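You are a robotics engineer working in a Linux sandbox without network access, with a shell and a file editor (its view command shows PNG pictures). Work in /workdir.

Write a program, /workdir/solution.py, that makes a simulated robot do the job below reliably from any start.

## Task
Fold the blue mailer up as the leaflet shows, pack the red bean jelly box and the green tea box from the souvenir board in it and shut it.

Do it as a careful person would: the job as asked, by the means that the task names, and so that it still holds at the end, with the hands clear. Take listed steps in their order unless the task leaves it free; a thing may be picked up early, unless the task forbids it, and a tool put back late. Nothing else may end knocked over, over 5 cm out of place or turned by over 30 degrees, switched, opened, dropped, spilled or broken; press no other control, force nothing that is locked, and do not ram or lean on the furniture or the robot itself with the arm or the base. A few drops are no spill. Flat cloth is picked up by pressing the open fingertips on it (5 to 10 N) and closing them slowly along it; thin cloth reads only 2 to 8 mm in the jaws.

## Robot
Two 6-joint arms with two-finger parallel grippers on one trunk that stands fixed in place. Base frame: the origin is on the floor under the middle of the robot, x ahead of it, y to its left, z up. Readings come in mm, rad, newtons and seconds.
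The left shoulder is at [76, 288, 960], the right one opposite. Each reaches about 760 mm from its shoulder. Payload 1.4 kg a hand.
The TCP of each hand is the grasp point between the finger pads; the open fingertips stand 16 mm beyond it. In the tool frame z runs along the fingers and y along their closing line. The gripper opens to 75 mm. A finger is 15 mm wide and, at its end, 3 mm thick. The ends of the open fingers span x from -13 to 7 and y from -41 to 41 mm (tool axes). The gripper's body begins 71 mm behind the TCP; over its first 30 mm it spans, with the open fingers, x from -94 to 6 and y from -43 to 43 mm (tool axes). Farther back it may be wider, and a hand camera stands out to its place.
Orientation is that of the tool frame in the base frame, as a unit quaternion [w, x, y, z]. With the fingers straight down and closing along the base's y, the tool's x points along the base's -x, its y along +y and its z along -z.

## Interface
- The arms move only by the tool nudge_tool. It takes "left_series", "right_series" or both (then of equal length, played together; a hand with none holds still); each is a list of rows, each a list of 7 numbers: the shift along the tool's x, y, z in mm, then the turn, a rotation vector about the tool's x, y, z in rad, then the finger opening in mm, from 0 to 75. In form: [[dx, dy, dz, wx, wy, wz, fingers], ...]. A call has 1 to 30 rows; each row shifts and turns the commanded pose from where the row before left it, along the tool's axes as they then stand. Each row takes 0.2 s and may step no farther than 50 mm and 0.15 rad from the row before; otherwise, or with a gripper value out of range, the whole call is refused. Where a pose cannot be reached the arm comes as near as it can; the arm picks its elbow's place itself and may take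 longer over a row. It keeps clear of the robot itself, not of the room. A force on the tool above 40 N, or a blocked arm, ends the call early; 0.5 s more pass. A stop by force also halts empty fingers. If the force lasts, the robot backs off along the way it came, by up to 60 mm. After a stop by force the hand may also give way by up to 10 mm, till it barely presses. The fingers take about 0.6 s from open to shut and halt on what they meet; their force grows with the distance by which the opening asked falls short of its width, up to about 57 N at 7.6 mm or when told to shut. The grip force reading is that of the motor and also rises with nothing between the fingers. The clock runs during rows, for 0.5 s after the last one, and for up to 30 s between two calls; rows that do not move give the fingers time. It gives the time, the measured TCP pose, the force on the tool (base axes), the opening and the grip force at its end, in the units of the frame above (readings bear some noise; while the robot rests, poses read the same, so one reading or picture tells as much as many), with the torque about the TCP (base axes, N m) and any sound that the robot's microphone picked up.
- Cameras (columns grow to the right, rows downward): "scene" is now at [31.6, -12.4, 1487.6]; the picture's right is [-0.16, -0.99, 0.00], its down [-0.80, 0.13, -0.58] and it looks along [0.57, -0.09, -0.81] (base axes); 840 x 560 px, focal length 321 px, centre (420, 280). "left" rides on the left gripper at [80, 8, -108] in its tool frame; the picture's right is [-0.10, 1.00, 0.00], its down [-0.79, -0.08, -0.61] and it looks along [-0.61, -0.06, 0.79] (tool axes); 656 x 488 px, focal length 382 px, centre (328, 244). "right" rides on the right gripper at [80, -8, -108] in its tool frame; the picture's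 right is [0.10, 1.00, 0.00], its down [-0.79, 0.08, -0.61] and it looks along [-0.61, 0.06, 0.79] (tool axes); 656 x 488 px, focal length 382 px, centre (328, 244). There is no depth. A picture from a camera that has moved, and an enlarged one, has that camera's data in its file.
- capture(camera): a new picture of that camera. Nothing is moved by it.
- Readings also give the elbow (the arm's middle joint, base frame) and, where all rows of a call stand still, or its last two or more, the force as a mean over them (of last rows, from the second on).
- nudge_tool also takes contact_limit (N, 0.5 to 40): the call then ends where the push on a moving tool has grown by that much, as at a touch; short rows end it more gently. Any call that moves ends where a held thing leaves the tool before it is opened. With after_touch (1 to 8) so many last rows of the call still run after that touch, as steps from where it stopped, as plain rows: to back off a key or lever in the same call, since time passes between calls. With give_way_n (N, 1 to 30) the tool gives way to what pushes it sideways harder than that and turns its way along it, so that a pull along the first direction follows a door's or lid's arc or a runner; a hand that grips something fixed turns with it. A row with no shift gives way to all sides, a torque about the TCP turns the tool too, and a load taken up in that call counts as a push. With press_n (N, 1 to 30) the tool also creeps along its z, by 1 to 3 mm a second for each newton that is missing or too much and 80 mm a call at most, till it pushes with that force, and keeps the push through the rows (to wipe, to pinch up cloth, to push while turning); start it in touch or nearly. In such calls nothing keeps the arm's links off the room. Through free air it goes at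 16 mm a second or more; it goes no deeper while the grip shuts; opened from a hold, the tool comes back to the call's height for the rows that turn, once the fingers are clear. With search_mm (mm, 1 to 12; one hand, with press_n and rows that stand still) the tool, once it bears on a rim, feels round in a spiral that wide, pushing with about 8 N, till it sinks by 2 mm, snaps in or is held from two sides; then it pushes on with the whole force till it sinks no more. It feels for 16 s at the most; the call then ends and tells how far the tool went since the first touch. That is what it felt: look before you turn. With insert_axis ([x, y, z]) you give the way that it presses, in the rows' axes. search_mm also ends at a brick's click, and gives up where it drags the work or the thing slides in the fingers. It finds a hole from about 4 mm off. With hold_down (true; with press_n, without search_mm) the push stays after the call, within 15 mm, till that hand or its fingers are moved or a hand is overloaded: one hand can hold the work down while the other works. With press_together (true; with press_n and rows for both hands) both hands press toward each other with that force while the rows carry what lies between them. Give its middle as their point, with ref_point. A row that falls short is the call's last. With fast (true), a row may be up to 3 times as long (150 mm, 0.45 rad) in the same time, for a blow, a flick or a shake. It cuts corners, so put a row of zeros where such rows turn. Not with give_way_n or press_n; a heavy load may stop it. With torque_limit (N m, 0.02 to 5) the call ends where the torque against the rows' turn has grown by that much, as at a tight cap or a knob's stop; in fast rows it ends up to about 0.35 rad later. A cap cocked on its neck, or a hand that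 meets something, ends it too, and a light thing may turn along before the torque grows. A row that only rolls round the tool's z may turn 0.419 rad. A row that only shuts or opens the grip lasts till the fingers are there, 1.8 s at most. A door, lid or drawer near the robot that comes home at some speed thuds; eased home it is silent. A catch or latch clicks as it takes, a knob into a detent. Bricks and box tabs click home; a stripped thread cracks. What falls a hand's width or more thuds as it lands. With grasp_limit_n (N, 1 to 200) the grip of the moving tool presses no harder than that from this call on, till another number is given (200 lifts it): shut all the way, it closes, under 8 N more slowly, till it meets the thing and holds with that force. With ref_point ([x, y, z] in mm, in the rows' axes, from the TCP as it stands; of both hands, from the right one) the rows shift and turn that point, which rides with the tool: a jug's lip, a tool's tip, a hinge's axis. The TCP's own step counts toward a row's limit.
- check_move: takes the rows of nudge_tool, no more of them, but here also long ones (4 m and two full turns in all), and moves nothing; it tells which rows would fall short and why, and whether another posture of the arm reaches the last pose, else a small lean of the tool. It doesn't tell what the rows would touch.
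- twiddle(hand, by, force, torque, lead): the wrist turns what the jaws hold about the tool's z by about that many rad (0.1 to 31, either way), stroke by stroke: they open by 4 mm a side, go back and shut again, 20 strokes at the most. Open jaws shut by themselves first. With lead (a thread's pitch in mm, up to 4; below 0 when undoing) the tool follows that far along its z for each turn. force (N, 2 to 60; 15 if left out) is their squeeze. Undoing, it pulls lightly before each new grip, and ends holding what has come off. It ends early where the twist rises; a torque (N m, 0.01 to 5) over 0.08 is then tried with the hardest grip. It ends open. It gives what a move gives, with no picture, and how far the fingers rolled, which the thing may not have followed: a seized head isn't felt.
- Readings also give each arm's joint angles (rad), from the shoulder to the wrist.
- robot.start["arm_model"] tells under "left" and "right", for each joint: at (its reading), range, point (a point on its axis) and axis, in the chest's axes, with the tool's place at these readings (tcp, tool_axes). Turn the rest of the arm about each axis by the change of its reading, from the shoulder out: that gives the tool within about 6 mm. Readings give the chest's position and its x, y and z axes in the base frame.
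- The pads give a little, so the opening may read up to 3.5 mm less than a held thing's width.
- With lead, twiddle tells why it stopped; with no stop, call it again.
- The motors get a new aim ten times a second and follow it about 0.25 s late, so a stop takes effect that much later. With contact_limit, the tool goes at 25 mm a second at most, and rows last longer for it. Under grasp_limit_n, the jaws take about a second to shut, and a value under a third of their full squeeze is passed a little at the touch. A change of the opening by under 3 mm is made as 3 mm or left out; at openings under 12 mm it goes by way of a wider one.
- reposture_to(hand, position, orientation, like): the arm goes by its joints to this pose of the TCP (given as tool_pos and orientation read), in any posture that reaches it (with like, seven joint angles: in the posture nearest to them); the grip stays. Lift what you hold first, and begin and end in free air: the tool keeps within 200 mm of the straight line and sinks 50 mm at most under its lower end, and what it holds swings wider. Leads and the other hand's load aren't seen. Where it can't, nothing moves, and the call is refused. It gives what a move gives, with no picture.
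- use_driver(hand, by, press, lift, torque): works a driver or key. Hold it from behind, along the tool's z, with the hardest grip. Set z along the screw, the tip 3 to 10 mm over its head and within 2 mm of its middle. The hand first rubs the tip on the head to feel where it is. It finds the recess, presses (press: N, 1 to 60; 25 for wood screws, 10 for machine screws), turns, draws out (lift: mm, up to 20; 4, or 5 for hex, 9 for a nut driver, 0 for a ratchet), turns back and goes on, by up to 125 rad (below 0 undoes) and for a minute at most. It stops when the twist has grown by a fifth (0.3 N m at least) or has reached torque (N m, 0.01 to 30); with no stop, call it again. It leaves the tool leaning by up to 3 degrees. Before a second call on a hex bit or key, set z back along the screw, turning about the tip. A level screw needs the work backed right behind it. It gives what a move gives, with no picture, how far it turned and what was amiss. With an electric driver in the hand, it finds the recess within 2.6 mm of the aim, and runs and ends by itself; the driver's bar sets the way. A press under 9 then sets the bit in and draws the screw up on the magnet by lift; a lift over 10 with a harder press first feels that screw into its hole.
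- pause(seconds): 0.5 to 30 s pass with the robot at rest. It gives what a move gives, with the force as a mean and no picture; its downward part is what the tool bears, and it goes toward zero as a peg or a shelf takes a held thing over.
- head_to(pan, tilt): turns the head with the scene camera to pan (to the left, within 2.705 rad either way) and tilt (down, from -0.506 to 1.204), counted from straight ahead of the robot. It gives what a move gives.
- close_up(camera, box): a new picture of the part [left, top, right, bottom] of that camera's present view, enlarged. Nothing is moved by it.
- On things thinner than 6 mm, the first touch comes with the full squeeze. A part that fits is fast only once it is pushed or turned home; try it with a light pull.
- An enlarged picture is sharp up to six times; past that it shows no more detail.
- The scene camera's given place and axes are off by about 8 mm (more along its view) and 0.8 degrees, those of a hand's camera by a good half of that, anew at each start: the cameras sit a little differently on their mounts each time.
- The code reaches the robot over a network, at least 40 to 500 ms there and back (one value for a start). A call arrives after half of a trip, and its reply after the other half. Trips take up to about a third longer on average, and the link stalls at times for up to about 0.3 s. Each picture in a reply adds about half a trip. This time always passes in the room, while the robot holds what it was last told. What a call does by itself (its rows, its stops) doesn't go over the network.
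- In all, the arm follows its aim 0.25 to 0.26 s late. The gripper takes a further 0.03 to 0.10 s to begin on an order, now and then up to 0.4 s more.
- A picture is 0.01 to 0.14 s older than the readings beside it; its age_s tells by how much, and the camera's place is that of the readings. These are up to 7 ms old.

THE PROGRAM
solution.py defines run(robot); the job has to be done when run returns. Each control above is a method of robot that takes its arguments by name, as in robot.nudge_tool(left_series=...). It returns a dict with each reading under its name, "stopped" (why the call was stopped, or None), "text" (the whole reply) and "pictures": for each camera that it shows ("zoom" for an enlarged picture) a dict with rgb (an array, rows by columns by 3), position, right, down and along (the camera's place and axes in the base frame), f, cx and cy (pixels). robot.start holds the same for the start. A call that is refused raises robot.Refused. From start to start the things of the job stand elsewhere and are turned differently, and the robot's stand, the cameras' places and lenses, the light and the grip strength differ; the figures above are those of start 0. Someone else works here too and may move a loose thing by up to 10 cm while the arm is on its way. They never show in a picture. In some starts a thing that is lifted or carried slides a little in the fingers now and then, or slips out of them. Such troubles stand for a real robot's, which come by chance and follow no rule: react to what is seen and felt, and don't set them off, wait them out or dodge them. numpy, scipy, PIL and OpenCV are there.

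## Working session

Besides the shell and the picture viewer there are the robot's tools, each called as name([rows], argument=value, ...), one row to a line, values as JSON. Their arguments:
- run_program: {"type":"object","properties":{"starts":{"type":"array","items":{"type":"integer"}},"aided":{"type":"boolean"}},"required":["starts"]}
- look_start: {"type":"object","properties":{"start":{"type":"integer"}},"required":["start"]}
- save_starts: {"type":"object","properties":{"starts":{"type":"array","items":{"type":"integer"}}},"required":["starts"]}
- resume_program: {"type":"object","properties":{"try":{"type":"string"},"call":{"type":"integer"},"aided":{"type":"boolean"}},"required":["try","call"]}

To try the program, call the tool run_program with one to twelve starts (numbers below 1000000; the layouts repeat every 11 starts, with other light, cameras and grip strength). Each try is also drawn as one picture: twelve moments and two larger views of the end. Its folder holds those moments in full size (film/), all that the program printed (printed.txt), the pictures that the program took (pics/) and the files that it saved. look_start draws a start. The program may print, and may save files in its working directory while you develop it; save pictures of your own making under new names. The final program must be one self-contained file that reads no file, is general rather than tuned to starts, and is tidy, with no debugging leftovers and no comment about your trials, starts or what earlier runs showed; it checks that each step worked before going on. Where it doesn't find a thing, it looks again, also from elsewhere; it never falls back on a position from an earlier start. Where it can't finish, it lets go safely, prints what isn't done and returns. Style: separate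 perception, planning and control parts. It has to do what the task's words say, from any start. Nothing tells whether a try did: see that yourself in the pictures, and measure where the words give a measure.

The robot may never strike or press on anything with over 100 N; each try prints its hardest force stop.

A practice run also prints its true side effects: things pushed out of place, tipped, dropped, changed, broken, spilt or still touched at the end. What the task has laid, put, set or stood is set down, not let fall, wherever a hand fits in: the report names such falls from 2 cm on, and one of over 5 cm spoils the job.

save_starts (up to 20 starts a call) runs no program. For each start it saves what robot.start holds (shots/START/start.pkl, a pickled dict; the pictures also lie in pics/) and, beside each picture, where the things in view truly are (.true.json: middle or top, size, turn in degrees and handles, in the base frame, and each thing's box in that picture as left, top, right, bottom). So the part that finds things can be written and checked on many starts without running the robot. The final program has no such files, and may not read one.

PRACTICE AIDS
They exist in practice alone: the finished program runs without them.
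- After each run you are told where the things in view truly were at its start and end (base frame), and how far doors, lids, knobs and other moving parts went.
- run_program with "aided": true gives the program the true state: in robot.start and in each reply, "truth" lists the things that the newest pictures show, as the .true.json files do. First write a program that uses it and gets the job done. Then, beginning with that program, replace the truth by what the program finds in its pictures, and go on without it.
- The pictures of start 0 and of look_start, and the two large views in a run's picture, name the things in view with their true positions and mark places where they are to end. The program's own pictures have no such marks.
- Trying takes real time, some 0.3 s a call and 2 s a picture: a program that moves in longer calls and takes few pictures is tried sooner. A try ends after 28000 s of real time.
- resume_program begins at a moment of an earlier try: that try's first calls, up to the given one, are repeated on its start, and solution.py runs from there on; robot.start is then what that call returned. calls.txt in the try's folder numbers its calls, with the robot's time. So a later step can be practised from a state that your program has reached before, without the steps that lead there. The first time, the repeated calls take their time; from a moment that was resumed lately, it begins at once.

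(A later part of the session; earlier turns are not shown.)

```bash
cd /workdir && cat src/40_vision.py src/45_planning.py
```

```text
# ---------------------------------------------------------------------------
# Perception
# ---------------------------------------------------------------------------
class Picture:
    def __init__(self, shot):
        self.rgb = cv2.GaussianBlur(shot["rgb"].astype(np.float32), (0, 0), 0.8)
        axes = Rotation.from_matrix(np.column_stack([shot["right"], shot["down"], shot["along"]])).as_matrix()
        self.camera = Frame(shot["position"], axes)
        self.f = shot["f"]
        self.centre = np.array([shot["cx"], shot["cy"]]) - 0.5
        self.hidden = np.zeros(self.rgb.shape[:2], np.uint8)

    def project(self, points, camera=None):
        d = (camera or self.camera).local(points)
        return self.centre + self.f * d[..., :2] / np.maximum(d[..., 2:], 1)

    def shows(self, uv):
        h, w = self.hidden.shape
        within = (uv[..., 0] > 1) & (uv[..., 0] < w - 2) & (uv[..., 1] > 1) & (uv[..., 1] < h - 2)
        return within & (sample(self.hidden, uv) == 0)

    def hide(self, hulls, grow):
        mask = np.zeros_like(self.hidden)
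        for hull in hulls:
            if self.camera.local(hull)[:, 2].max() > 1:
                cv2.fillConvexPoly(mask, cv2.convexHull(self.project(hull).round().astype(np.int32)), 255)
        self.hidden |= cv2.dilate(mask, np.ones((2 * grow + 1, 2 * grow + 1), np.uint8))


def sample(image, uv):
    flat = uv.reshape(len(uv), -1, 2).astype(np.float32)
    values = cv2.remap(image, flat, None, cv2.INTER_LINEAR, borderMode=cv2.BORDER_REPLICATE)
    return values.reshape(uv.shape[:-1] + image.shape[2:])


def blueness(rgb):
    return (rgb[..., 2] - rgb[..., 0]) / (rgb[..., 2] + rgb[..., 0] + 20)


def find_edges(picture, uv, normals, reach, level):
    """How far along each normal (pixels) the blue card ends, and where such an end was found."""
    s = np.arange(-reach - 4, reach + 2.01, 0.5)
    lines = uv[:, None] + normals[:, None] * s[None, :, None]
    rgb, seen = sample(picture.rgb, lines), picture.shows(lines)
    blue, total = rgb[..., 2] - rgb[..., 0], rgb[..., 2] + rgb[..., 0] + 20
    step = blue[:, 6:-6] - blue[:, 10:-2]
    drop = step / total[:, :-12]
    good = (blue[:, :-12] / total[:, :-12] > level - 0.12) & seen[:, :-12] & seen[:, 12:] & seen[:, 8:-4] & (drop > 0.04)
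    good[:, 1:-1] &= (step[:, 1:-1] >= step[:, :-2]) & (step[:, 1:-1] >= step[:, 2:])
    good[:, [0, -1]] = False
    s = s[8:-4]
    best = np.clip(np.argmax(good * np.minimum(drop, 0.12) * (1 - 0.6 * np.abs(s) / reach), 1), 1, len(s) - 2)
    rows = np.arange(len(best))
    a, b, c = step[rows, best - 1], step[rows, best], step[rows, best + 1]
    return s[best] + 0.25 * np.clip((a - c) / np.minimum(a - 2 * b + c, -1e-6), -2, 2), good[rows, best]


def nudged(camera, x):
    """The camera shifted by x[:3] and turned by x[3:] / 300 about a point as far ahead as its fingertips."""
    return camera.turned(from_rotvec(x[3:] / 300), camera([0, 0, 130])).shifted(x[:3])


def nudge_between(a, b):
    return np.r_[b([0, 0, 130]) - a([0, 0, 130]), 300 * to_rotvec(b.R @ a.R.T)]


def register_blank(picture, camera, reaches, spread):
    """Fits the camera's frame (given in the mailer's) to the flat blank's outline.

    Returns that frame, the information matrix of the fit and the share of the visible outline that was found.
    """
    edges = EDGES[EDGES[:, 5] == 0]
    points = np.c_[edges[:, 1:3], np.full(len(edges), CARD)]
    outward = np.c_[edges[:, 3:5], np.zeros(len(edges))]
    grid = picture.project([(x, y, CARD) for x in range(-80, 81, 10) for y in range(-110, 220, 10)], camera)
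    grid = grid[picture.shows(grid)]
    if len(grid) < 20:
        return camera, np.zeros((6, 6)), 0
    level = np.median(blueness(sample(picture.rgb, grid)))
    prior = np.diag(1 / np.repeat(spread, 3) ** 2)
    x = np.zeros(6)
    for reach in reaches:
        now = nudged(camera, x)
        uv = picture.project(points, now)
        along = picture.project(points + np.cross(Z, outward), now) - uv
        normals = along[:, ::-1] * [-1, 1] / (np.linalg.norm(along, axis=1, keepdims=True) + 1e-9)
        normals *= np.sign(((picture.project(points + outward, now) - uv) * normals).sum(1, keepdims=True))
        offset, found = find_edges(picture, uv, normals, reach, level)
        visible = picture.shows(uv) & (now.local(points)[:, 2] > 30)
        found &= now.local(points)[:, 2] > 30
        target = (uv + normals * offset[:, None])[found]

        def misfit(x):
            return ((picture.project(points[found], nudged(camera, x)) - target) * normals[found]).sum(1)

        for _ in range(3):
            r = misfit(x)
            J = np.array([(misfit(x + 0.1 * d) - r) / 0.1 for d in np.eye(6)]).T
            weight = (1 + (4 * r / reach) ** 2) ** -1.5 / (3 * (reach / 4) ** 2)
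            information = J.T @ (J * weight[:, None])
            x -= np.linalg.solve(information + prior, J.T @ (weight * r) + prior @ x)
    return nudged(camera, x), information, (np.abs(r) < 1.5).sum() / max(visible.sum(), 40)


Sighting = namedtuple("Sighting", "hand q give mount camera information")


def gauss_newton(misfit, x, rounds):
    for _ in range(rounds):
        r = misfit(x)
        J = np.array([(misfit(x + 0.01 * d) - r) / 0.01 for d in np.eye(len(x))]).T
        x = x - np.linalg.solve(J.T @ J, J.T @ r)
    return x


def calibrate(arms, sightings, guess, spread):
    """Finds both arms' errors and the blank's frame from hand pictures of the blank; returns that frame."""
    count = len(Arm.ERROR_SPREAD)
    weights = [np.linalg.cholesky(np.linalg.inv(np.linalg.inv(s.information + 1e-4 * np.eye(6)) + 0.3 * np.eye(6))).T
               for s in sightings]

    def apply(u):
        for k, arm in enumerate(arms.values()):
            arm.set_errors(u[4 + k * count:4 + (k + 1) * count] * Arm.ERROR_SPREAD)
        return Frame(guess.p + u[:3] * spread[:3], turn(Z, u[3] * spread[3]) @ guess.R)

    def misfit(u):
        into_blank = apply(u).inverse()
        parts = [w @ nudge_between(s.camera, into_blank @ arms[s.hand].true_camera(s.q, s.give, s.mount))
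                 for s, w in zip(sightings, weights)]
        return np.concatenate([r / (1 + r @ r / 40) ** 0.25 for r in parts] + [u])

    start = np.concatenate([np.zeros(4)] + [arm.errors / Arm.ERROR_SPREAD for arm in arms.values()])
    return apply(gauss_newton(misfit, start, 3))


# ---------------------------------------------------------------------------
# Planning: poses and ways that the arms reach without touching what they should not
# ---------------------------------------------------------------------------
NO_PUSH = np.zeros(3)
NOTHING = np.zeros((0, 4))
BENCH_FRONT, BENCH_TOP = 165.0, 925.0           # the robot's own stand
FIELD_LOW, FIELD_HIGH, FIELD_STEP = np.array([-150, 0, -250]), np.array([155, 120, 70]), 2.5

# Where the tool should truly be, its opening, and the force that its point `at` should exert (None: as before).
Aim = namedtuple("Aim", "pose grip push at", defaults=(None, None, None, None))
# The tool's point `at` is to be on `point`, with one of the given axes; card: the mailer's points at that moment.
Stop = namedtuple("Stop", "point axes card grip push at", defaults=(0, NO_PUSH, TIP))
Route = namedtuple("Route", "cost hand aims hold", defaults=((),))       # hold: aims of the other hand


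def _all_axes():
    axes = []
    for tilt in range(0, 91, 10):
        count = max(1, round(30 * math.sin(math.radians(tilt))))
        for azimuth in np.arange(count) * 360 / count:
            lean = turn(turn(Z, azimuth) @ X, tilt) @ axes_from(-Z, x=X)
            axes += [lean @ turn(Z, roll) for roll in range(0, 360, 20)]
    return np.array(axes)


ANY_AXES = _all_axes()


@lru_cache(maxsize=None)
def hand_field(opening):
    grid = np.stack(np.meshgrid(*(np.arange(a, b + 1, FIELD_STEP, dtype=np.float32) for a, b in zip(FIELD_LOW, FIELD_HIGH)),
                                indexing="ij"), -1)
    return hand_distance(grid, opening).astype(np.float32)


@lru_cache(maxsize=None)
def hand_skin(opening):
    shares = np.array([[1, 0], [0.5, 0.5], [0, 1]])
    return thinned(np.vstack([np.kron(np.kron(shares, shares), shares) @ hull for hull in hand_hulls(opening)]), 12)


def thinned(points, step):
    return points[np.unique(np.floor(points / step), axis=0, return_index=True)[1]]


def swept(stops):
    """The card at all these stops at once."""
    return Card(thinned(np.vstack([stop.card.points for stop in stops]), 8), stops[0].card.sheets)


def balls(centres, radius):
    return np.c_[centres, np.full(len(centres), radius)]


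def arm_solid(arm, aims):
    """Balls (x, y, z, radius) that stand for an arm, and for its command, at all these aims."""
    parts = [NOTHING]
    for aim in aims:
        for pose in [aim.pose] + ([arm.led_pose(aim.pose, aim.push, aim.at)] if np.any(aim.push) else []):
            parts += [balls(pose(hand_skin(round(aim.grip))), 0),
                      balls(arm.postures(pose.p[None], pose.R[None])[2][0], arm.BALL_RADIUS)]
    return thinned(np.vstack(parts), 14)


def hand_gaps(p, R, opening, points):
    """For each tool pose and point: its distance from the gripper, and how far it is behind the fingertips."""
    local = points.astype(np.float32) @ R.astype(np.float32) - (p[:, None] @ R).astype(np.float32)
    local[..., 1] = np.abs(local[..., 1])
    field = hand_field(5 * round(opening / 5))
    cell = [np.clip((local[..., k] - float(FIELD_LOW[k])) / FIELD_STEP + 0.5, 0, field.shape[k] - 1).astype(np.int32)
            for k in range(3)]
    return field[tuple(cell)], float(TIP[2]) - local[..., 2]


class Room:
    """The table top and what stands on it beside the mailer."""

    def __init__(self, table):
        self.table = table
        self.things = NOTHING

    def strain(self, arm, p, R, opening, card, solid, berth=0.0, leeway=7):
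        """Joint angles for tool poses, and a cost for nearing limits and obstacles (infinite where it won't do).

        The fingertips may touch the card and the table unless a berth is asked for.
        """
        q, margin, links = arm.postures(p, R)
        cost = np.where(margin > 0.06, (np.maximum(0, 0.25 - margin) / 0.1) ** 2, np.inf)

        def charge(shortfall):
            live = np.isfinite(cost)
            if live.any():
                short = np.maximum(shortfall(p[live], R[live], links[live]).reshape(live.sum(), -1).max(1), 0)
                cost[live] += np.where(short < leeway, (short / 2) ** 2, np.inf)

        def wanted(back):
            return np.maximum(np.clip(0.16 * (back - 25), -4, 10), berth or -4)

        def table(p, R, links):
            corners = np.vstack(hand_hulls(opening))
            x, z = (p[:, k:k + 1] + R[:, k] @ corners.T for k in (0, 2))
            lower = links[:, arm.LOWER_ARM] - arm.BALL_RADIUS
            return np.c_[self.table + wanted(TIP[2] - corners[:, 2]) - z, np.minimum(BENCH_FRONT - x, BENCH_TOP - z),
                         self.table + 10 - lower[..., 2], np.minimum(BENCH_FRONT - lower[..., 0], BENCH_TOP - lower[..., 2]) + 18]

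        def own_arm(p, R, links):
            return 55 - hand_distance((links[:, arm.UPPER_ARM] - p[:, None]) @ R, opening)

        def links_near(points, radius):
            tree = cKDTree(points)
            reach = arm.BALL_RADIUS + radius + 12
            return lambda p, R, links: reach - tree.query(links, distance_upper_bound=reach)[0]

        def near(points):
            return points[np.linalg.norm(points[:, :3] - p.mean(0), axis=1) < 270 + np.ptp(p, axis=0).max()]

        def hand_card(p, R, links):
            gap, back = hand_gaps(p, R, opening, near(card.points))
            return wanted(back) - gap

        def pierced(p, R, links):
            ends = p[:, None] + (FINGER_LINES + np.sign(FINGER_LINES) * Y * opening / 2) @ R.transpose(0, 2, 1)
            through = np.zeros(len(p), bool)
            for name, frame in card.sheets.items():
                a, b = frame.local(ends).reshape(len(p), -1, 2, 3).transpose(2, 0, 1, 3)
                pose, line = np.nonzero(a[..., 2] * b[..., 2] < 0)
                a, b = a[pose, line], b[pose, line]
                through[pose[inside(PANELS[name].outline, a + (b - a) * a[:, 2:] / (a - b)[:, 2:])]] = True
            return through * 10.0

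        def hand_solid(p, R, links):
            return 14 + near(solid)[:, 3] - hand_gaps(p, R, opening, near(solid)[:, :3])[0]

        solid = np.vstack([solid, self.things])
        checks = [table, own_arm, pierced, links_near(card.points, 0)] + [links_near(solid[solid[:, 3] == r, :3], r) for r in set(solid[:, 3])]
        for check in checks + [hand_card] * bool(len(near(card.points))) + [hand_solid] * bool(len(near(solid))):
            charge(check)
        return q, cost

    def route(self, arm, stops, solid=NOTHING):
        """Chooses the tool's axes at each stop so that the arm is strained and turned least."""
        layers = []
        for stop in stops:
            p = stop.point - (stop.axes @ stop.at[..., None])[..., 0]
            q, cost = self.strain(arm, p, stop.axes, stop.grip, stop.card, solid)
            live = np.flatnonzero(np.isfinite(cost))
            q, cost, axes, before = q[live], cost[live], stop.axes[live], None
            if layers and len(live):
                q0, cost0, axes0 = layers[-1][:3]
                swing = np.degrees(np.arccos(np.clip((axes.reshape(-1, 9) @ axes0.reshape(-1, 9).T - 1) / 2, -1, 1)))
                total = cost0 + np.where((swing < 36) & (np.abs(q[:, 5:] - q0[:, 5]) < 1), (swing / 25) ** 2, np.inf)
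                cost, before = cost + total.min(1), total.argmin(1)
            if not np.isfinite(cost).any():
                return Route(math.inf, arm.hand, [None] * len(layers))
            layers.append((q, cost, axes, p[live], np.broadcast_to(stop.at, p.shape)[live], before))
        aims, k = [], np.argmin(cost)
        for stop, (_, _, axes, p, at, before) in zip(stops[::-1], layers[::-1]):
            aims.insert(0, Aim(Frame(p[k], axes[k]), stop.grip, stop.push, at[k]))
            k = None if before is None else before[k]
        return Route(float(cost.min()), arm.hand, aims)

    def held_route(self, arm, stops, cost, solid=NOTHING):
        """Like route, for a hand that keeps one of several holds throughout; each hold has a cost of its own."""
        cost, places = np.array(cost, float), []
        for k, stop in enumerate(stops):
            places.append(stop.point - (stop.axes @ stop.at[..., None])[..., 0])
            cost[arm.postures(places[k], stop.axes)[1] <= 0.06] = np.inf
            if not np.isfinite(cost).any():
                return Route(math.inf, arm.hand, [None] * k)
        for k, (stop, p) in enumerate(zip(stops, places)):
            live = np.isfinite(cost)
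            cost[live] += self.strain(arm, p[live], stop.axes[live], stop.grip, stop.card, solid)[1]
            if not np.isfinite(cost).any():
                return Route(math.inf, arm.hand, [None] * (100 + k))
        k = np.argmin(cost)
        return Route(float(cost[k]), arm.hand, [Aim(Frame(p[k], stop.axes[k]), stop.grip, stop.push, stop.at[k])
                                                for stop, p in zip(stops, places)])

    def press(self, arm, point, force, card, solid):
        """The route on which the shut fingertips press down on a point, as hard as the arm's command may lead."""
        p = point - ANY_AXES @ BALL
        q, cost = self.strain(arm, p, ANY_AXES, 0, card, solid)
        tries = [(k, share) for k in np.argsort(cost + ANY_AXES[:, 2, 2])[:40] for share in (1, 0.8, 0.6) if np.isfinite(cost[k])]
        if not tries:
            return Route(math.inf, arm.hand, [])
        aims = [Aim(Frame(p[k], ANY_AXES[k]), 0, -Z * force * share, BALL) for k, share in tries]
        led = [arm.led_pose(aim.pose, aim.push, BALL) for aim in aims]
        cost = np.array([cost[k] + 15 * (1 - share) + 0.3 * ANY_AXES[k, 2, 2] for k, share in tries])
        cost += Room(0).strain(arm, np.array([a.p for a in led]), np.array([a.R for a in led]), 0, Card(card.points[:0], {}), solid)[1] / 4
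        return Route(float(cost.min()), arm.hand, [aims[np.argmin(cost)]])

    def standoff(self, arm, pose, opening, card, solid):
        """A pose in free air from which a straight move leads to this one."""
        back = -pose.R[:, 2]
        ways = [unit(a * back + b * Z + side) for a, b in ((1, 0), (1, 1), (0, 1), (0.2, 0.2))
                for side in [NO_PUSH] + [turn(Z, k * 45) @ X * 0.6 for k in range(8)]]
        shifts = np.array([way * length for length in (30, 50, 75, 12) for way in ways] + [NO_PUSH])
        R = np.repeat(pose.R[None], len(shifts), 0)
        cost = np.arange(len(shifts)) / 50
        for share, berth in zip(np.arange(1, 9) / 8, (0, 2, 4, 6, 7, 8, 8, 16)):
            cost += np.minimum(self.strain(arm, pose.p + shifts * share, R, opening, card, solid, berth, 50)[1], 1000)
        return pose.shifted(shifts[np.argmin(cost)])

    def way(self, arm, start, end, opening, card, solid):
        """Poses between which the joints can go straight from one pose to another through free air."""
        def joints(pose):
            return arm.postures(pose.p[None], pose.R[None])[0][0]

        def length(a, b):
            return np.linalg.norm((a - b) * [450, 450, 400, 250, 180, 120])

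        def strain(qs):
            poses = [arm.true_pose(q) for q in qs]
            return self.strain(arm, np.array([a.p for a in poses]), np.array([a.R for a in poses]), opening, card, solid, 12)[1]

        def free(a, b):
            return strain(np.linspace(a, b, 3 + int(length(a, b) / 15))[1:-1]).max() < 10

        rng = np.random.default_rng(0)
        trees = [[[joints(start)]], [[joints(end)]]]
        for k in range(600):
            mine, theirs = trees[k % 2], trees[1 - k % 2]
            branch = mine[rng.integers(len(mine))] if k > 60 else mine[0]
            if k:
                pose = arm.true_pose(branch[-1] + (theirs[0][0] - branch[-1]) * rng.uniform(0, 0.6) * rng.integers(2))
                pose = pose.shifted(rng.normal(0, 25, 3) + Z * rng.uniform(0, 120) - pose.R[:, 2] * rng.uniform(0, 80))
                q = np.clip(joints(pose), arm.LOW + 0.2, arm.HIGH - 0.2)
                if strain([q])[0] > 2 or not free(branch[-1], q):
                    continue
                branch = branch + [q]
                mine.append(branch)
            for other in sorted(theirs, key=lambda other: length(other[-1], branch[-1]) + 100 * len(other))[:2]:
                if free(branch[-1], other[-1]):
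                    way = (branch + other[::-1])[::1 if k % 2 == 0 else -1]
                    return [arm.true_pose(q) for q in way[1:-1]] + [end]
        raise Trouble("the %s arm has no free way" % arm.hand)
```

```bash
cd /workdir && cat src/50_control.py src/60_hands.py src/65_eyes.py
```

```text
# ---------------------------------------------------------------------------
# Control
# ---------------------------------------------------------------------------
class Drive:
    """Turns aims of one hand into rows, leading each soft joint by its friction and by the wanted push."""

    def __init__(self, arm, reply):
        self.arm = arm
        self.grip = float(np.clip(reply[arm.hand + "_grip_width"], 0, 75))
        self.anchor(reply)

    def anchor(self, reply):
        self.q = self.arm.joints(reply)
        self.command = self.q.copy()
        self.heading = np.zeros(6)
        self.trim = np.zeros(6)
        self.push, self.at = NO_PUSH, TIP

    @property
    def pose(self):
        return self.arm.true_pose(self.q, self.arm.give(self.q, 0))

    def lead(self, q, grip, push, at):
        """The joint command under which the arm comes to q and exerts the push."""
        arm = self.arm
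        self.heading = np.clip(self.heading + (q - self.q) / 0.002, -1, 1)
        self.q, self.grip, self.push, self.at = q, grip, push, at
        return q + (arm.FRICTION + arm.BACKLASH) * self.heading + self.trim + arm.push_torques(q, push, at) / arm.STIFFNESS

    def rows_needed(self, command):
        step = self.arm.read_pose(self.command).inverse() @ self.arm.read_pose(command)
        return max(1, math.ceil(np.linalg.norm(step.p) / 46), math.ceil(np.linalg.norm(to_rotvec(step.R)) / 0.14))

    def rows_to(self, command, count):
        poses = [self.arm.read_pose(q) for q in np.linspace(self.command, command, count + 1)]
        self.command = command
        steps = [a.inverse() @ b for a, b in zip(poses, poses[1:])]
        return [[*step.p, *to_rotvec(step.R), self.grip] for step in steps]


class Body:
    """Moves the arms to true poses and keeps the latest readings."""

    def __init__(self, robot):
        self.robot = robot
        self.reply = robot.start
        self.arms = {hand: Arm(hand) for hand in HANDS}
        self.drives = {hand: Drive(self.arms[hand], robot.start) for hand in HANDS}

    def note(self, reply):
        if "left_joint angles" in reply:
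            self.reply = reply
        return reply

    def joints(self, hand):
        return self.arms[hand].joints(self.reply)

    def give(self, hand):
        q = self.joints(hand)
        return self.arms[hand].give(q, np.tanh((self.drives[hand].command - q) / 0.003))

    def pose(self, hand):
        return self.arms[hand].true_pose(self.joints(hand), self.give(hand))

    def opening(self, hand):
        return self.reply[hand + "_grip_width"]

    def _solve(self, hand, pose):
        q, margin = self.arms[hand].solve(pose)
        if margin < 0.01:
            raise Trouble("a pose is out of the %s arm's reach" % hand)
        return q

    def _track(self, aims, step, by_joints):
        """Per hand, the joint angles, opening and push of each row; the hands pass their aims together."""
        state = {hand: Aim(d.pose, d.grip, d.push, d.at) for hand, d in self.drives.items() if hand in aims}
        track = {hand: [] for hand in aims}
        for k in range(max(map(len, aims.values()))):
            legs = {}
            for hand, old in state.items():
                new = aims[hand][min(k, len(aims[hand]) - 1)]
                state[hand] = Aim(*(a if b is None else b for a, b in zip(old, new)))
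                legs[hand] = (old, state[hand])
            ends = {hand: [self.arms[hand].solve(a.pose)[0], self._solve(hand, b.pose)] for hand, (a, b) in legs.items()}
            count = 1
            for hand, (a, b) in legs.items():
                length = max(np.linalg.norm(b.pose.p - a.pose.p), 300 * np.linalg.norm(to_rotvec(a.pose.R.T @ b.pose.R)))
                if by_joints:
                    way = [self.arms[hand].read_pose(q) for q in np.linspace(*ends[hand], 9)]
                    length = 8 * max(max(np.linalg.norm(u.p - v.p), 300 * np.linalg.norm(to_rotvec(u.R.T @ v.R)))
                                     for u, v in zip(way, way[1:]))
                count = max(count, math.ceil(length / step), math.ceil(np.linalg.norm(np.subtract(b.push, a.push)) / 4))
            for share in np.arange(1, count + 1) / count:
                for hand, (a, b) in legs.items():
                    q0, q1 = ends[hand]
                    q = q0 + (q1 - q0) * share if by_joints else self._solve(hand, a.pose.towards(b.pose, share))
                    track[hand].append((q, b.grip, a.push + np.subtract(b.push, a.push) * share, b.at))
        return track

    def _play(self, track, **options):
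        """Sends the track in calls. A call that ends because the card left the jaws goes on from there."""
        done, total = 0, max(map(len, track.values()))
        while done < total:
            rows, origins = {hand: [] for hand in track}, []
            while done < total and len(origins) < 26:
                commands = {hand: self.drives[hand].lead(*track[hand][done]) for hand in track}
                count = max(self.drives[hand].rows_needed(command) for hand, command in commands.items())
                for hand, command in commands.items():
                    rows[hand] += self.drives[hand].rows_to(command, count)
                origins += [done] * count
                done += 1
            reply = self.note(self.robot.nudge_tool(**{hand + "_series": rows[hand] for hand in rows}, **options))
            why = reply["stopped"] or "".join(str(reply[key]) for key in reply if "out of reach" in key)
            if why:
                for hand, drive in self.drives.items():
                    if hand not in track and drive.push.any():
                        track[hand] = [(drive.q, drive.grip, drive.push, drive.at)] * total
                    drive.anchor(reply)
                row = re.search(r"row (\d+)", why)
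                if "left the tool" not in why or not row:
                    raise Trouble("a move ended early: " + why)
                done = origins[min(int(row[1]), len(origins)) - 1]

    def move(self, aims, step=25, wait=0, by_joints=False, **options):
        """Takes each hand through its list of aims, at most `step` mm a row, then rests for `wait` rows."""
        track = self._track(aims, step, by_joints)
        self._play({hand: rows + rows[-1:] * wait for hand, rows in track.items()}, **options)

    def pause(self, seconds):
        self.note(self.robot.pause(seconds=seconds))

    def miss(self, hand):
        """How far the fingertips are from their aim."""
        return self.pose(hand)(TIP) - self.drives[hand].pose(TIP)

    def settle(self, hand, within=1.5, rounds=3):
        """In free air or against a light load, takes out what the joints still lack."""
        drive = self.drives[hand]
        for _ in range(rounds):
            if np.linalg.norm(self.miss(hand)) < within:
                break
            lack = drive.q + drive.arm.give(drive.q, 0) - self.joints(hand) - self.give(hand)
            drive.heading = np.clip(drive.heading + lack / 0.004, -1, 1)
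            drive.trim = np.clip(drive.trim + lack, -0.04, 0.04)
            self._play({hand: [(drive.q, drive.grip, drive.push, drive.at)]})

    def follow(self, hand, aims, step=10, within=3):
        """Goes from aim to aim against a light load, and makes sure of each."""
        for aim in aims:
            self.move({hand: [aim]}, step=step)
            self.settle(hand, within)


OTHER = dict(zip(HANDS, HANDS[::-1]))


class Hands:
    """Takes the hands to and from their work round what is in the way."""

    def __init__(self, body, room):
        self.body, self.room = body, room

    def solid(self, hand):
        """The other arm as it stands."""
        drive = self.body.drives[OTHER[hand]]
        return arm_solid(drive.arm, [Aim(drive.pose, drive.grip, drive.push, drive.at)])

    def travel(self, hand, pose, grip, mailer):
        drive = self.body.drives[hand]
        drive.trim = np.zeros(6)
        way = self.room.way(drive.arm, drive.pose, pose, min(grip, drive.grip), mailer.card(), self.solid(hand))
        first = drive.arm.true_pose((drive.q + drive.arm.solve(way[0])[0]) / 2, drive.arm.give(drive.q, 0))
        self.body.move({hand: [Aim(first, None, NO_PUSH)] + [Aim(pose, grip) for pose in way]}, step=35, by_joints=True)

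    def standoff(self, hand, pose, grip, mailer):
        return self.room.standoff(self.body.arms[hand], pose, grip, mailer.card(), self.solid(hand))

    def reach(self, hand, aim, mailer, exactly=False):
        """Comes to an aim; the last bit is straight and slow."""
        off = self.standoff(hand, aim.pose, aim.grip, mailer)
        self.travel(hand, off, aim.grip, mailer)
        if exactly:
            self.body.move({hand: [Aim(aim.pose.towards(off, 0.25))]}, step=12)
            self.body.settle(hand)
        self.body.move({hand: [aim._replace(push=NO_PUSH), aim]}, step=4 if exactly else 10)

    def leave(self, hand, mailer):
        drive = self.body.drives[hand]
        self.body.move({hand: [Aim(None, None, NO_PUSH), Aim(self.standoff(hand, drive.pose, drive.grip, mailer))]}, step=12)

    def park(self, hand, mailer):
        arm = self.body.arms[hand]
        pose = arm.true_pose(np.array([0.7 * arm.side, 0.1, 1.7, 1.2, 0, 0]))
        if np.linalg.norm(self.body.drives[hand].pose.p - pose.p) > 10:
            self.travel(hand, pose, self.body.drives[hand].grip, mailer)
class Eyes:
    """Takes pictures, each with its camera where it truly stands and the robot's own parts masked."""

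    def __init__(self, body):
        self.body = body

    def hand_picture(self, hand):
        body = self.body
        picture = Picture(body.note(body.robot.capture(camera=hand))["pictures"][hand])
        w, x, y, z = body.reply[hand + "_orientation"]
        read = Frame(body.reply[hand + "_tool_pos"], Rotation.from_quat([x, y, z, w]).as_matrix())
        picture.mount = read.inverse() @ picture.camera
        picture.camera = body.arms[hand].true_camera(body.joints(hand), body.give(hand), picture.mount)
        picture.hide([body.pose(hand)(hull) for hull in hand_hulls(body.opening(hand))[:9]], 10)
        return picture


def survey_poses(arm, room, mailer, solid, count=10):
    """Postures, as unlike as can be, in which a hand's camera sees the flat blank."""
    rng = np.random.default_rng(1)
    R = ANY_AXES[rng.integers(len(ANY_AXES), size=40000)]
    p = mailer.frame(rng.uniform([-220, -150, 70], [220, 170, 180], (len(R), 3)))
    eye, gaze = p + R @ [80, 0, -108], R @ [-0.35, 0, 0.93]
    seen = mailer.frame.local(eye + gaze * (room.table - eye[:, 2:]) / np.minimum(gaze[:, 2:], -0.01))
    good = (gaze[:, 2] < -0.5) & (np.abs(seen[:, 0]) < 120) & (np.abs(seen[:, 1] - 20) < 90)
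    q, cost = room.strain(arm, p[good], R[good], 75, mailer.card(), solid, 45)
    q = q[(cost < 1.5) & (q[:, 2] < 2.45)]
    if len(q) < count:
        raise Trouble("the %s hand cannot look at the mailer" % arm.hand)
    chosen = [q[np.argmin(np.linalg.norm(q[:, 4:], axis=1))]]
    while len(chosen) < count:
        chosen.append(q[np.argmax(np.linalg.norm((q[:, None] - chosen) * [2, 2, 2, 1, 1, 0.6], axis=2).min(1))])
    tour = [chosen.pop(0)]
    while chosen:
        tour.append(chosen.pop(int(np.argmin(np.abs(np.array(chosen) - tour[-1]).max(1)))))
    return [arm.true_pose(q) for q in tour]


def survey(eyes, hands, mailer, spread):
    """Calibrates both arms on the flat blank; returns the blank as the arms find it."""
    body, guess, sightings = eyes.body, mailer.frame, []
    for hand in sorted(HANDS, key=lambda hand: np.linalg.norm(body.arms[hand].foot - guess.p)):
        for pose in survey_poses(body.arms[hand], hands.room, mailer, hands.solid(hand)):
            if body.arms[hand].solve(pose)[1] < 0.07:
                continue
            hands.travel(hand, pose, 75, mailer)
            picture = eyes.hand_picture(hand)
            camera, information, share = register_blank(picture, mailer.frame.inverse() @ picture.camera,
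                                                        (50, 40, 30, 20, 12, 8, 5, 3, 3), np.array([8.0, 15]))
            if share > 0.5:
                sightings.append(Sighting(hand, body.joints(hand), body.give(hand), picture.mount, camera, information))
                mailer = Mailer(calibrate(body.arms, sightings, guess, spread))
        if sum(sighting.hand == hand for sighting in sightings) < 4:
            raise Trouble("the %s hand's camera did not find the mailer" % hand)
        hands.park(hand, mailer)
    return mailer
```

```bash
cd /workdir && cat src/70_job.py
```

```text
# ---------------------------------------------------------------------------
# The job
# ---------------------------------------------------------------------------
def cheapest(routes, what):
    best = min(routes, key=lambda route: route.cost, default=Route(math.inf, None, []))
    if not math.isfinite(best.cost):
        raise Trouble("no way was found to " + what)
    return best


class Straddles:
    """The ways to set the jaws across a flap: places along its crease, leans in its plane, and either finger inside."""

    def __init__(self, name, places, leans):
        self.name = name
        self.along, self.lean, self.flip = np.array([(a, b, c) for a in places for b in leans for c in SIDES], float).T
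        self.axes = np.array([turn(Z, lean) @ axes_from(-Y, y=Z * flip) for lean, flip in zip(self.lean, self.flip)])
        self.corner = TIP - np.outer(np.sign(self.axes[:, 1, 0].round(3)), X) * FINGER_EDGE
        self.cost = (self.lean / 15) ** 2

    def stop(self, mailer, radius, angle, tool, grip, push=NO_PUSH, inner=0.0, under=0.0):
        """The fingertips' leading corner, `inner` towards the inner finger, lies at a radius and angle from the crease.

        The tool stands as if it held the flap at the angle `tool`.
        """
        return Stop(mailer.around(self.name, self.along, radius, angle, under),
                    mailer.crease(self.name).R @ turn(X, tool) @ self.axes, mailer.card(without=[self.name]),
                    grip, push, self.corner + np.outer(self.flip, Y) * inner)

    def astride(self, mailer, radius, angle, tool):
        """Two stops that bring the open jaws down over the edge of a flap, which may lie aslant between them."""
        slant = (LENGTH[self.name] - radius) * math.sin(math.radians(tool - angle))
        stop = self.stop(mailer, radius, angle, tool, round(abs(slant)) + 17, NO_PUSH, slant / 2)
        return [stop._replace(at=stop.at + Z * (LENGTH[self.name] - radius + 10)), stop]


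def poke(mailer, name, along, angle, radius, under=5.0, force=0.0, shift=NO_PUSH):
    """The stop at which the shut fingertips push a panel, which stands at an angle, square to its face."""
    shape = mailer.bent({name: angle})
    push = shape.crease(name).R @ turn(X, angle) @ Z * force
    shape = shape.loaded(name, shape.around(name, along, radius, angle), push)
    return Stop(shape.around(name, along, radius, angle, under) + shift, ANY_AXES, shape.card(), 0, push, BALL)


def behind_wing(mailer, side, places):
    """Stops behind a wing of the lid, for places of: the back wall's angle, radius on the wing, distance from it."""
    wing = "wing" + SUFFIX[side]
    stops = []
    for angle, radius, under in places:
        shape = mailer.bent({"back": angle})
        point = shape.around(wing, -side * 10, radius, mailer.angles[wing] * (radius > 0), under)
        stops.append(Stop(point, ANY_AXES, shape.card(), 0, shape.panels["lid"].R[:, 2] * 1.5 * (under < 6), BALL))
    return stops


SET = 0.6                   # the share of a bend that a crease keeps when it is held for a while
OVERBEND = 148
PLACES = {"front": (-60, -30, 30, 60), "tuck": (-40, 0, 40), "inner": (-35, 0, 35), "wing": (0,), "fear": (0,), "bear": (0, 10, 18)}


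class Job:
    def __init__(self, body, mailer):
        self.body, self.mailer = body, mailer
        self.room = Room(mailer.frame.p[2])
        self.hands = Hands(body, self.room)

    def clear(self):
        for hand in HANDS:
            self.hands.park(hand, self.mailer)

    def held_routes(self, stops, cost, hands=HANDS):
        return [self.room.held_route(self.body.arms[hand], stops, cost) for hand in hands]

    def prise_routes(self, m, name, top=42):
        ways = Straddles(name, PLACES[name.rstrip("LR")], range(-36, 37, 12))
        grip = min(75, LENGTH[name] + 10)
        push = -Z * 28 - m.crease(name).R[:, 1] * 4
        stops = [ways.stop(m, -7, 0, 87.5, grip, -Z * 2, grip / 2 + 1.5, -CARD / 2)]
        stops += [ways.stop(m, -7, 0, 90 + roll, grip - 7, push, grip / 2 - 1, -CARD / 2) for roll in (-2.5, 7, 16, 28, top)]
        return self.held_routes(stops, 2 * ways.cost)

    def prise(self, name, top=42):
        """Raises a flat panel: one fingertip presses beside the crease, the other takes the edge, and the hand rolls."""
        m, body = self.mailer, self.body
        _, hand, aims, _ = cheapest(self.prise_routes(m, name, top), "raise the " + name)
        self.hands.reach(hand, aims[0], m, exactly=True)
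        body.move({hand: [Aim(push=aims[1].push * Z), aims[1]]}, wait=1, grasp_limit_n=12)
        body.move({hand: [Aim(grip=0)]}, wait=2)
        snug = max(body.opening(hand), LENGTH[name]) - 5.5
        self.mark("grip", hand, name)
        body.move({hand: [aim._replace(grip=grip) for aim, grip in zip(aims[2:], (0, 0, snug, snug))]}, step=10)
        self.mark("roll", hand, name)
        last = body.drives[hand].pose
        body.move({hand: [Aim(last, 75, NO_PUSH), Aim(last.shifted(Z * 5 - last.R[:, 2] * 10))]}, step=8, grasp_limit_n=200)
        self.mailer = m.bent({name: top * 0.45})
        self.hands.leave(hand, self.mailer)

    def crease_routes(self, m, name, top):
        ways = Straddles(name, PLACES[name.rstrip("LR")], range(-36, 37, 12))
        now, r = m.angles[name], LENGTH[name] - (11 if top > 160 else 16)
        routes = []
        for first, turned in sorted({(max(now, a), b) for a in (40, 52, 64) for b in (130, 118)}):
            stops = ways.astride(m, r, now, first)
            stops += [ways.stop(m, r, angle, angle, 0, -Z * 3) for angle in np.linspace(first, turned, 6)]
            last = 105 if top > 160 else turned
            stops += [ways.stop(m, r, turned + (top - turned) * a, turned + (last - turned) * b, 0, -Z * push, inner)
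                      for a, b, push, inner in ((0.3, 0, 4, -1), (0.65, 0.3, 5, -3), (1, 1, 7, -4))]
            stops += [ways.stop(m, r, top, last, 20, NO_PUSH, -10, under) for under in (10, 75)]
            routes += self.held_routes(stops, ways.cost + (first - now) ** 2 / 400 + (130 - turned) / 4)
        return routes

    def crease(self, name, top):
        """Takes a raised flap by its edge, folds it right over and presses it down to an angle."""
        m, body = self.mailer, self.body
        _, hand, aims, _ = cheapest(self.crease_routes(m, name, top), "fold the " + name)
        self.take(hand, aims)
        self.mark("pinch", hand, name)
        body.move({hand: aims[3:8]}, step=20)
        self.mark("turned", hand, name)
        body.move({hand: aims[8:11]}, step=15, wait=1, grasp_limit_n=8)
        self.mark("press", hand, name)
        body.move({hand: aims[11:]}, step=10, grasp_limit_n=200)
        self.mailer = m.bent({name: rest_angle(top - 6)})
        self.hands.leave(hand, self.mailer)

    def take(self, hand, aims):
        """Pinches a flap: over it, astride it, and with it in line with the fingers."""
        body = self.body
        self.hands.reach(hand, aims[0], self.mailer)
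        body.settle(hand)
        body.move({hand: [aims[1]]}, step=10)
        body.move({hand: [Aim(grip=aims[1].grip - 15 if aims[1].grip > 26 else 0)]}, wait=1)
        body.move({hand: [aims[2]]}, step=10, wait=1)

    def shift_routes(self, m, name, goal):
        ways = Straddles(name, PLACES[name.rstrip("LR")], range(-45, 46, 15))
        now, r = m.angles[name], LENGTH[name] - 22
        routes = []
        for first, last in sorted({(max(now, a), max(now, b)) for a in (42, 65) for b in (42, 65, 88)}):
            rest = max(now, rest_angle(max(first, last)))
            stops = ways.astride(m, r, now, first)
            stops += [ways.stop(m.moved(m.frame.towards(goal, share)), r, angle, angle, 0, -Z * 2)
                      for share, angle in np.linspace((0, first), (1, last), 7)]
            stops += ways.astride(m.moved(goal), r, rest, last)[::-1]
            routes += self.held_routes(stops, ways.cost / 2 + (first + last) / 30)
        return routes

    def shift(self, goal):
        """Slides the mailer by a raised flap to another place, or as much of the way as one hold allows."""
        m = self.mailer
        handles = [name for name in ("front", "innerL", "innerR", "wingL", "wingR", "tuck") if m.angles[name] > 14
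                   and m.crease(name).R[2, 2] > 0.99]
        for share in (1, 0.65, 0.35):
            end = m.frame.towards(goal, share)
            routes = [route._replace(cost=route.cost + np.linalg.norm(PANELS[name].hinge) / 40)
                      for name in handles for route in self.shift_routes(m, name, end)]
            if any(math.isfinite(route.cost) for route in routes):
                break
        _, hand, aims, _ = cheapest(routes, "move the mailer")
        self.take(hand, aims)
        self.mark("taken", hand)
        self.body.move({hand: aims[3:-2]}, step=20)
        self.mark("there", hand)
        self.body.move({hand: [aims[-2]._replace(grip=aims[-2].grip - 12), *aims[-2:]]}, step=10)
        self.mailer = m.moved(end)
        self.hands.leave(hand, self.mailer)
        return share == 1

    def lift_routes(self, m, top=90):
        now, routes = m.angles["back"], []
        for side in SIDES:
            if now + m.angles["wing" + SUFFIX[side]] > 14:
                stops = behind_wing(m, side, [(now, 72, 13), (now, 46, 9)]
                                    + [(now + (top - now) * share, r, 5) for share, r in ((0.11, 38), (0.28, 24), (0.5, 14), (0.75, 10), (1, 10))]
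                                    + [(0.8 * top, 10, 7), (SET * top, 20, 12), (SET * top, 70, 20)])
                routes += self.poke_routes(m, stops, [(x, 0) for x in (-50, 0, 50)], 24)
        return routes

    def lift_lid(self):
        """A fingertip goes under one of the lid's wings and raises the lid with the back wall."""
        m, body = self.mailer, self.body
        hand, aims = self.begin(self.lift_routes(m), "lift the lid")
        body.follow(hand, aims[1:4], within=4)
        self.mark("under", hand, "back")
        body.follow(hand, aims[4:-3], within=6)
        self.mark("up", hand, "back")
        body.pause(6)
        body.move({hand: aims[-3:]}, step=15)
        self.end(hand, m.bent({"back": 50}))

    def wall_routes(self, m, name):
        now, crease = m.angles[name], m.crease(name)
        routes = []
        for side in SIDES:
            if name == "front":
                x = 45 * side
                stops = [poke(m, name, x, angle, LENGTH[name], 0, 3 * (off < 6), crease.R @ [0, off, -16])
                         for angle, off in ((now, 25), (now + 5, 5), (now / 2 + 45, 5), (85, 5))]
                stops += [poke(m, name, x, angle, 51, 5, 4) for angle in (105, 124)]
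                away = [(100, 60, 8), (88, 80, 20)]
            else:
                x = 76 * side
                stops = behind_wing(m, side, [(now, 72, 16), (now, 10, 12)] + [(angle, -4, 5) for angle in np.linspace(now + 8, 125, 4)])
                stops += [poke(m, name, x, 132, 90, 5, 2)]
                away = [(100, 55, 8), (88, 55, 16)]
            stops += [poke(m, name, x, OVERBEND, 55, 5, 4)] + [poke(m, name, x, *place) for place in [(120, 55, 8)] + away]
            routes += self.poke_routes(m, stops, [m.frame.local(crease([x, -90, 0]))[:2] for x in (-145, -115, -70, 0, 70, 115, 145)], 24)
        return routes

    def fold_wall(self, name):
        """A fingertip pushes a raised wall over from behind, ever harder, until it has gone far enough to stay upright."""
        m, body = self.mailer, self.body
        hand, aims = self.begin(self.wall_routes(m, name), "fold the %s wall" % name)
        held = body.pose(OTHER[hand])(BALL)
        body.follow(hand, aims[1:3], within=4)
        body.move({hand: aims[3:-3]}, step=15)
        for force in range(8, 31, 2):
            body.move({hand: [Aim(push=unit(unit(aims[-4].push) - Z) * force)]})
            _, y, z = m.crease(name).local(body.pose(hand)(BALL) - (body.pose(OTHER[hand])(BALL) - held) * [1, 1, 0])
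            angle = math.degrees(math.atan2(z, y) + 5 / math.hypot(y, z))
            self.mark("%d N %.1f" % (force, angle), hand, name)
            if angle > OVERBEND - 1:
                break
        body.move({hand: [Aim(push=NO_PUSH)]})
        body.pause(10)
        body.move({hand: aims[-3:]}, step=15)
        self.end(hand, m.bent({name: SET * OVERBEND}))

    def with_holder(self, m, route, stops, spots, force=18):
        """Adds the other hand, pressing on one of the spots, to a route."""
        if not math.isfinite(route.cost):
            return route
        solid, card = arm_solid(self.body.arms[route.hand], route.aims), swept(stops)
        hold = min((self.room.press(self.body.arms[OTHER[route.hand]], m.frame([*spot, CARD + 4]), force, card, solid) for spot in spots),
                   key=lambda hold: hold.cost)
        return route._replace(cost=route.cost + hold.cost, hold=hold.aims)

    def poke_routes(self, m, stops, spots, force=18):
        return [self.with_holder(m, self.room.route(arm, stops), stops, spots, force) for arm in self.body.arms.values()]

    def begin(self, routes, what):
        """One hand presses the mailer down, and the other goes to the start of the cheapest route."""
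        _, hand, aims, (hold,) = cheapest(routes, what)
        self.hands.reach(OTHER[hand], hold, self.mailer)
        self.hands.reach(hand, aims[0], self.mailer)
        self.body.settle(hand)
        return hand, aims

    def end(self, hand, mailer):
        self.mailer = mailer
        self.hands.leave(hand, mailer)
        self.hands.leave(OTHER[hand], mailer)

    def sweep_routes(self, m, name, to, rest):
        side, up, now = PANELS[name].outward[0], np.sign(m.crease(name).R[2, 0]), m.angles[name]
        way, r = np.sign(to - now), LENGTH[name] - 12
        along = up * (-10 if name.startswith("wing") else 0)
        stops = [poke(m, name, along, now, radius, way * 14) for radius in (r + 25, r)]
        stops += [poke(m, name, along, angle, r, way * 5, way * strength(name) / r)
                  for angle in np.linspace(now + way * 8, to, 2 + int(abs(to - now) / 25))]
        stops += [poke(m, name, along, angle, r, way * under) for angle, under in (((to + rest) / 2, 8), (rest, 18))]
        return self.poke_routes(m, stops, [(-side * x, 0) for x in (30, 60, 110)])

    def sweep(self, name, to, rest):
        """A fingertip sweeps an ear or a wing round, past the angle at which it is to rest."""
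        m, body = self.mailer, self.body
        hand, aims = self.begin(self.sweep_routes(m, name, to, rest), "fold the flap " + name)
        body.follow(hand, aims[1:-2], within=3.5)
        self.mark("in", hand, name)
        body.pause(10)
        body.move({hand: aims[-2:]}, step=10)
        self.end(hand, m.bent({name: rest}))

    def side_routes(self, m, side):
        outer, top, inner = (part + SUFFIX[side] for part in ("outer", "top", "inner"))
        ways = Straddles(inner, (-25, -12, 0, 12, 25), range(-48, 49, 12))
        start, strip, bent = (m.angles[name] for name in (outer, top, inner))

        def stop(wall, strip, flap, radius, tool=90, grip=0, under=3, force=0):
            shape = m.bent({outer: wall, top: strip})
            push = shape.crease(inner).R @ turn(X, flap) @ Z * force
            return ways.stop(shape, radius, flap, tool - wall - strip, grip, push, grip / 2 + 1, under)

        routes = []
        for low in (38, 46):
            stops = [stop(start, strip, bent, radius, max(low, start + strip + bent - 10), under=12) for radius in (85, 48)]
            stops += [stop(wall, strip, bent, radius, np.clip(wall + strip + bent - 35, low, 75), grip)
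                      for wall, radius, grip in zip(np.linspace(start + 10, 88, 5), (48, 48, 45, 30, 14), (0, 15, 35, 52, 52))]
            stops += [stop(90, 20, 28, 12, 75, 52, force=5), stop(90, 42, 30, 12, 75, 52, force=6), stop(90, 64, 32, 12, 78, 52, under=2, force=6),
                      stop(90, 66, 32, 44, 80, 52, under=2, force=3), stop(90, 70, 48, 46, 84, 48, under=2, force=2),
                      stop(90, 74, 66, 48, 88, 39, under=2), stop(90, 80, 82, 52, grip=25, under=2), stop(90, 90, 90, 54, grip=10, under=2),
                      stop(90, 90, 90, 54, grip=30, under=12), stop(90, 90, 90, -20, grip=30, under=12)]
            routes += [self.with_front_held(m, route, stops)
                       for route in self.held_routes(stops, ways.cost / 4 + np.abs(ways.along) / 25)]
        return routes

    def with_front_held(self, m, route, stops):
        """Adds the other hand, holding the front wall upright and down, to a route."""
        if not math.isfinite(route.cost):
            return route
        ways = Straddles("front", (-45, -25, 25, 45), range(-60, 61, 10))
        now = m.angles["front"]
        points = swept(stops).points
        card = Card(points[m.frame.local(points)[:, 1] > -50], {})
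        holds = ways.astride(m, 35, now, 85) + [ways.stop(m, 35, 85, 85, 0), ways.stop(m, 35, 88, 88, 0, -Z * 12)._replace(card=card)]
        hold = self.room.held_route(self.body.arms[OTHER[route.hand]], holds, ways.cost / 8 + np.abs(ways.along) / 10,
                                    arm_solid(self.body.arms[route.hand], route.aims))
        return route._replace(cost=route.cost + hold.cost, hold=hold.aims)

    def roll_side(self, side):
        """Lifts a side wall, rolls it over the ears and squeezes its tabs home."""
        m, body = self.mailer, self.body
        _, hand, aims, holds = cheapest(self.side_routes(m, side), "roll a side wall")
        self.take(OTHER[hand], holds)
        body.move({OTHER[hand]: holds[3:]})
        self.hands.reach(hand, aims[0], m)
        for k, aim in enumerate(aims[1:], 1):
            body.follow(hand, [aim], within=4 if k < 7 else 99)
            if k == 14:
                body.move({hand: [Aim(grip=0)]}, wait=2)
                checkpoint(self, "sq%d" % side)
            self.mark(k, hand, "inner" + SUFFIX[side], pic=k == 14)
        self.mailer = m.bent({part + SUFFIX[side]: 90 for part in ("outer", "top", "inner")})
        self.hands.leave(hand, self.mailer)
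        body.move({OTHER[hand]: [Aim(push=NO_PUSH), Aim(grip=25), Aim(), Aim(), holds[0]._replace(grip=25)]}, step=10)
        self.hands.leave(OTHER[hand], self.mailer)
```

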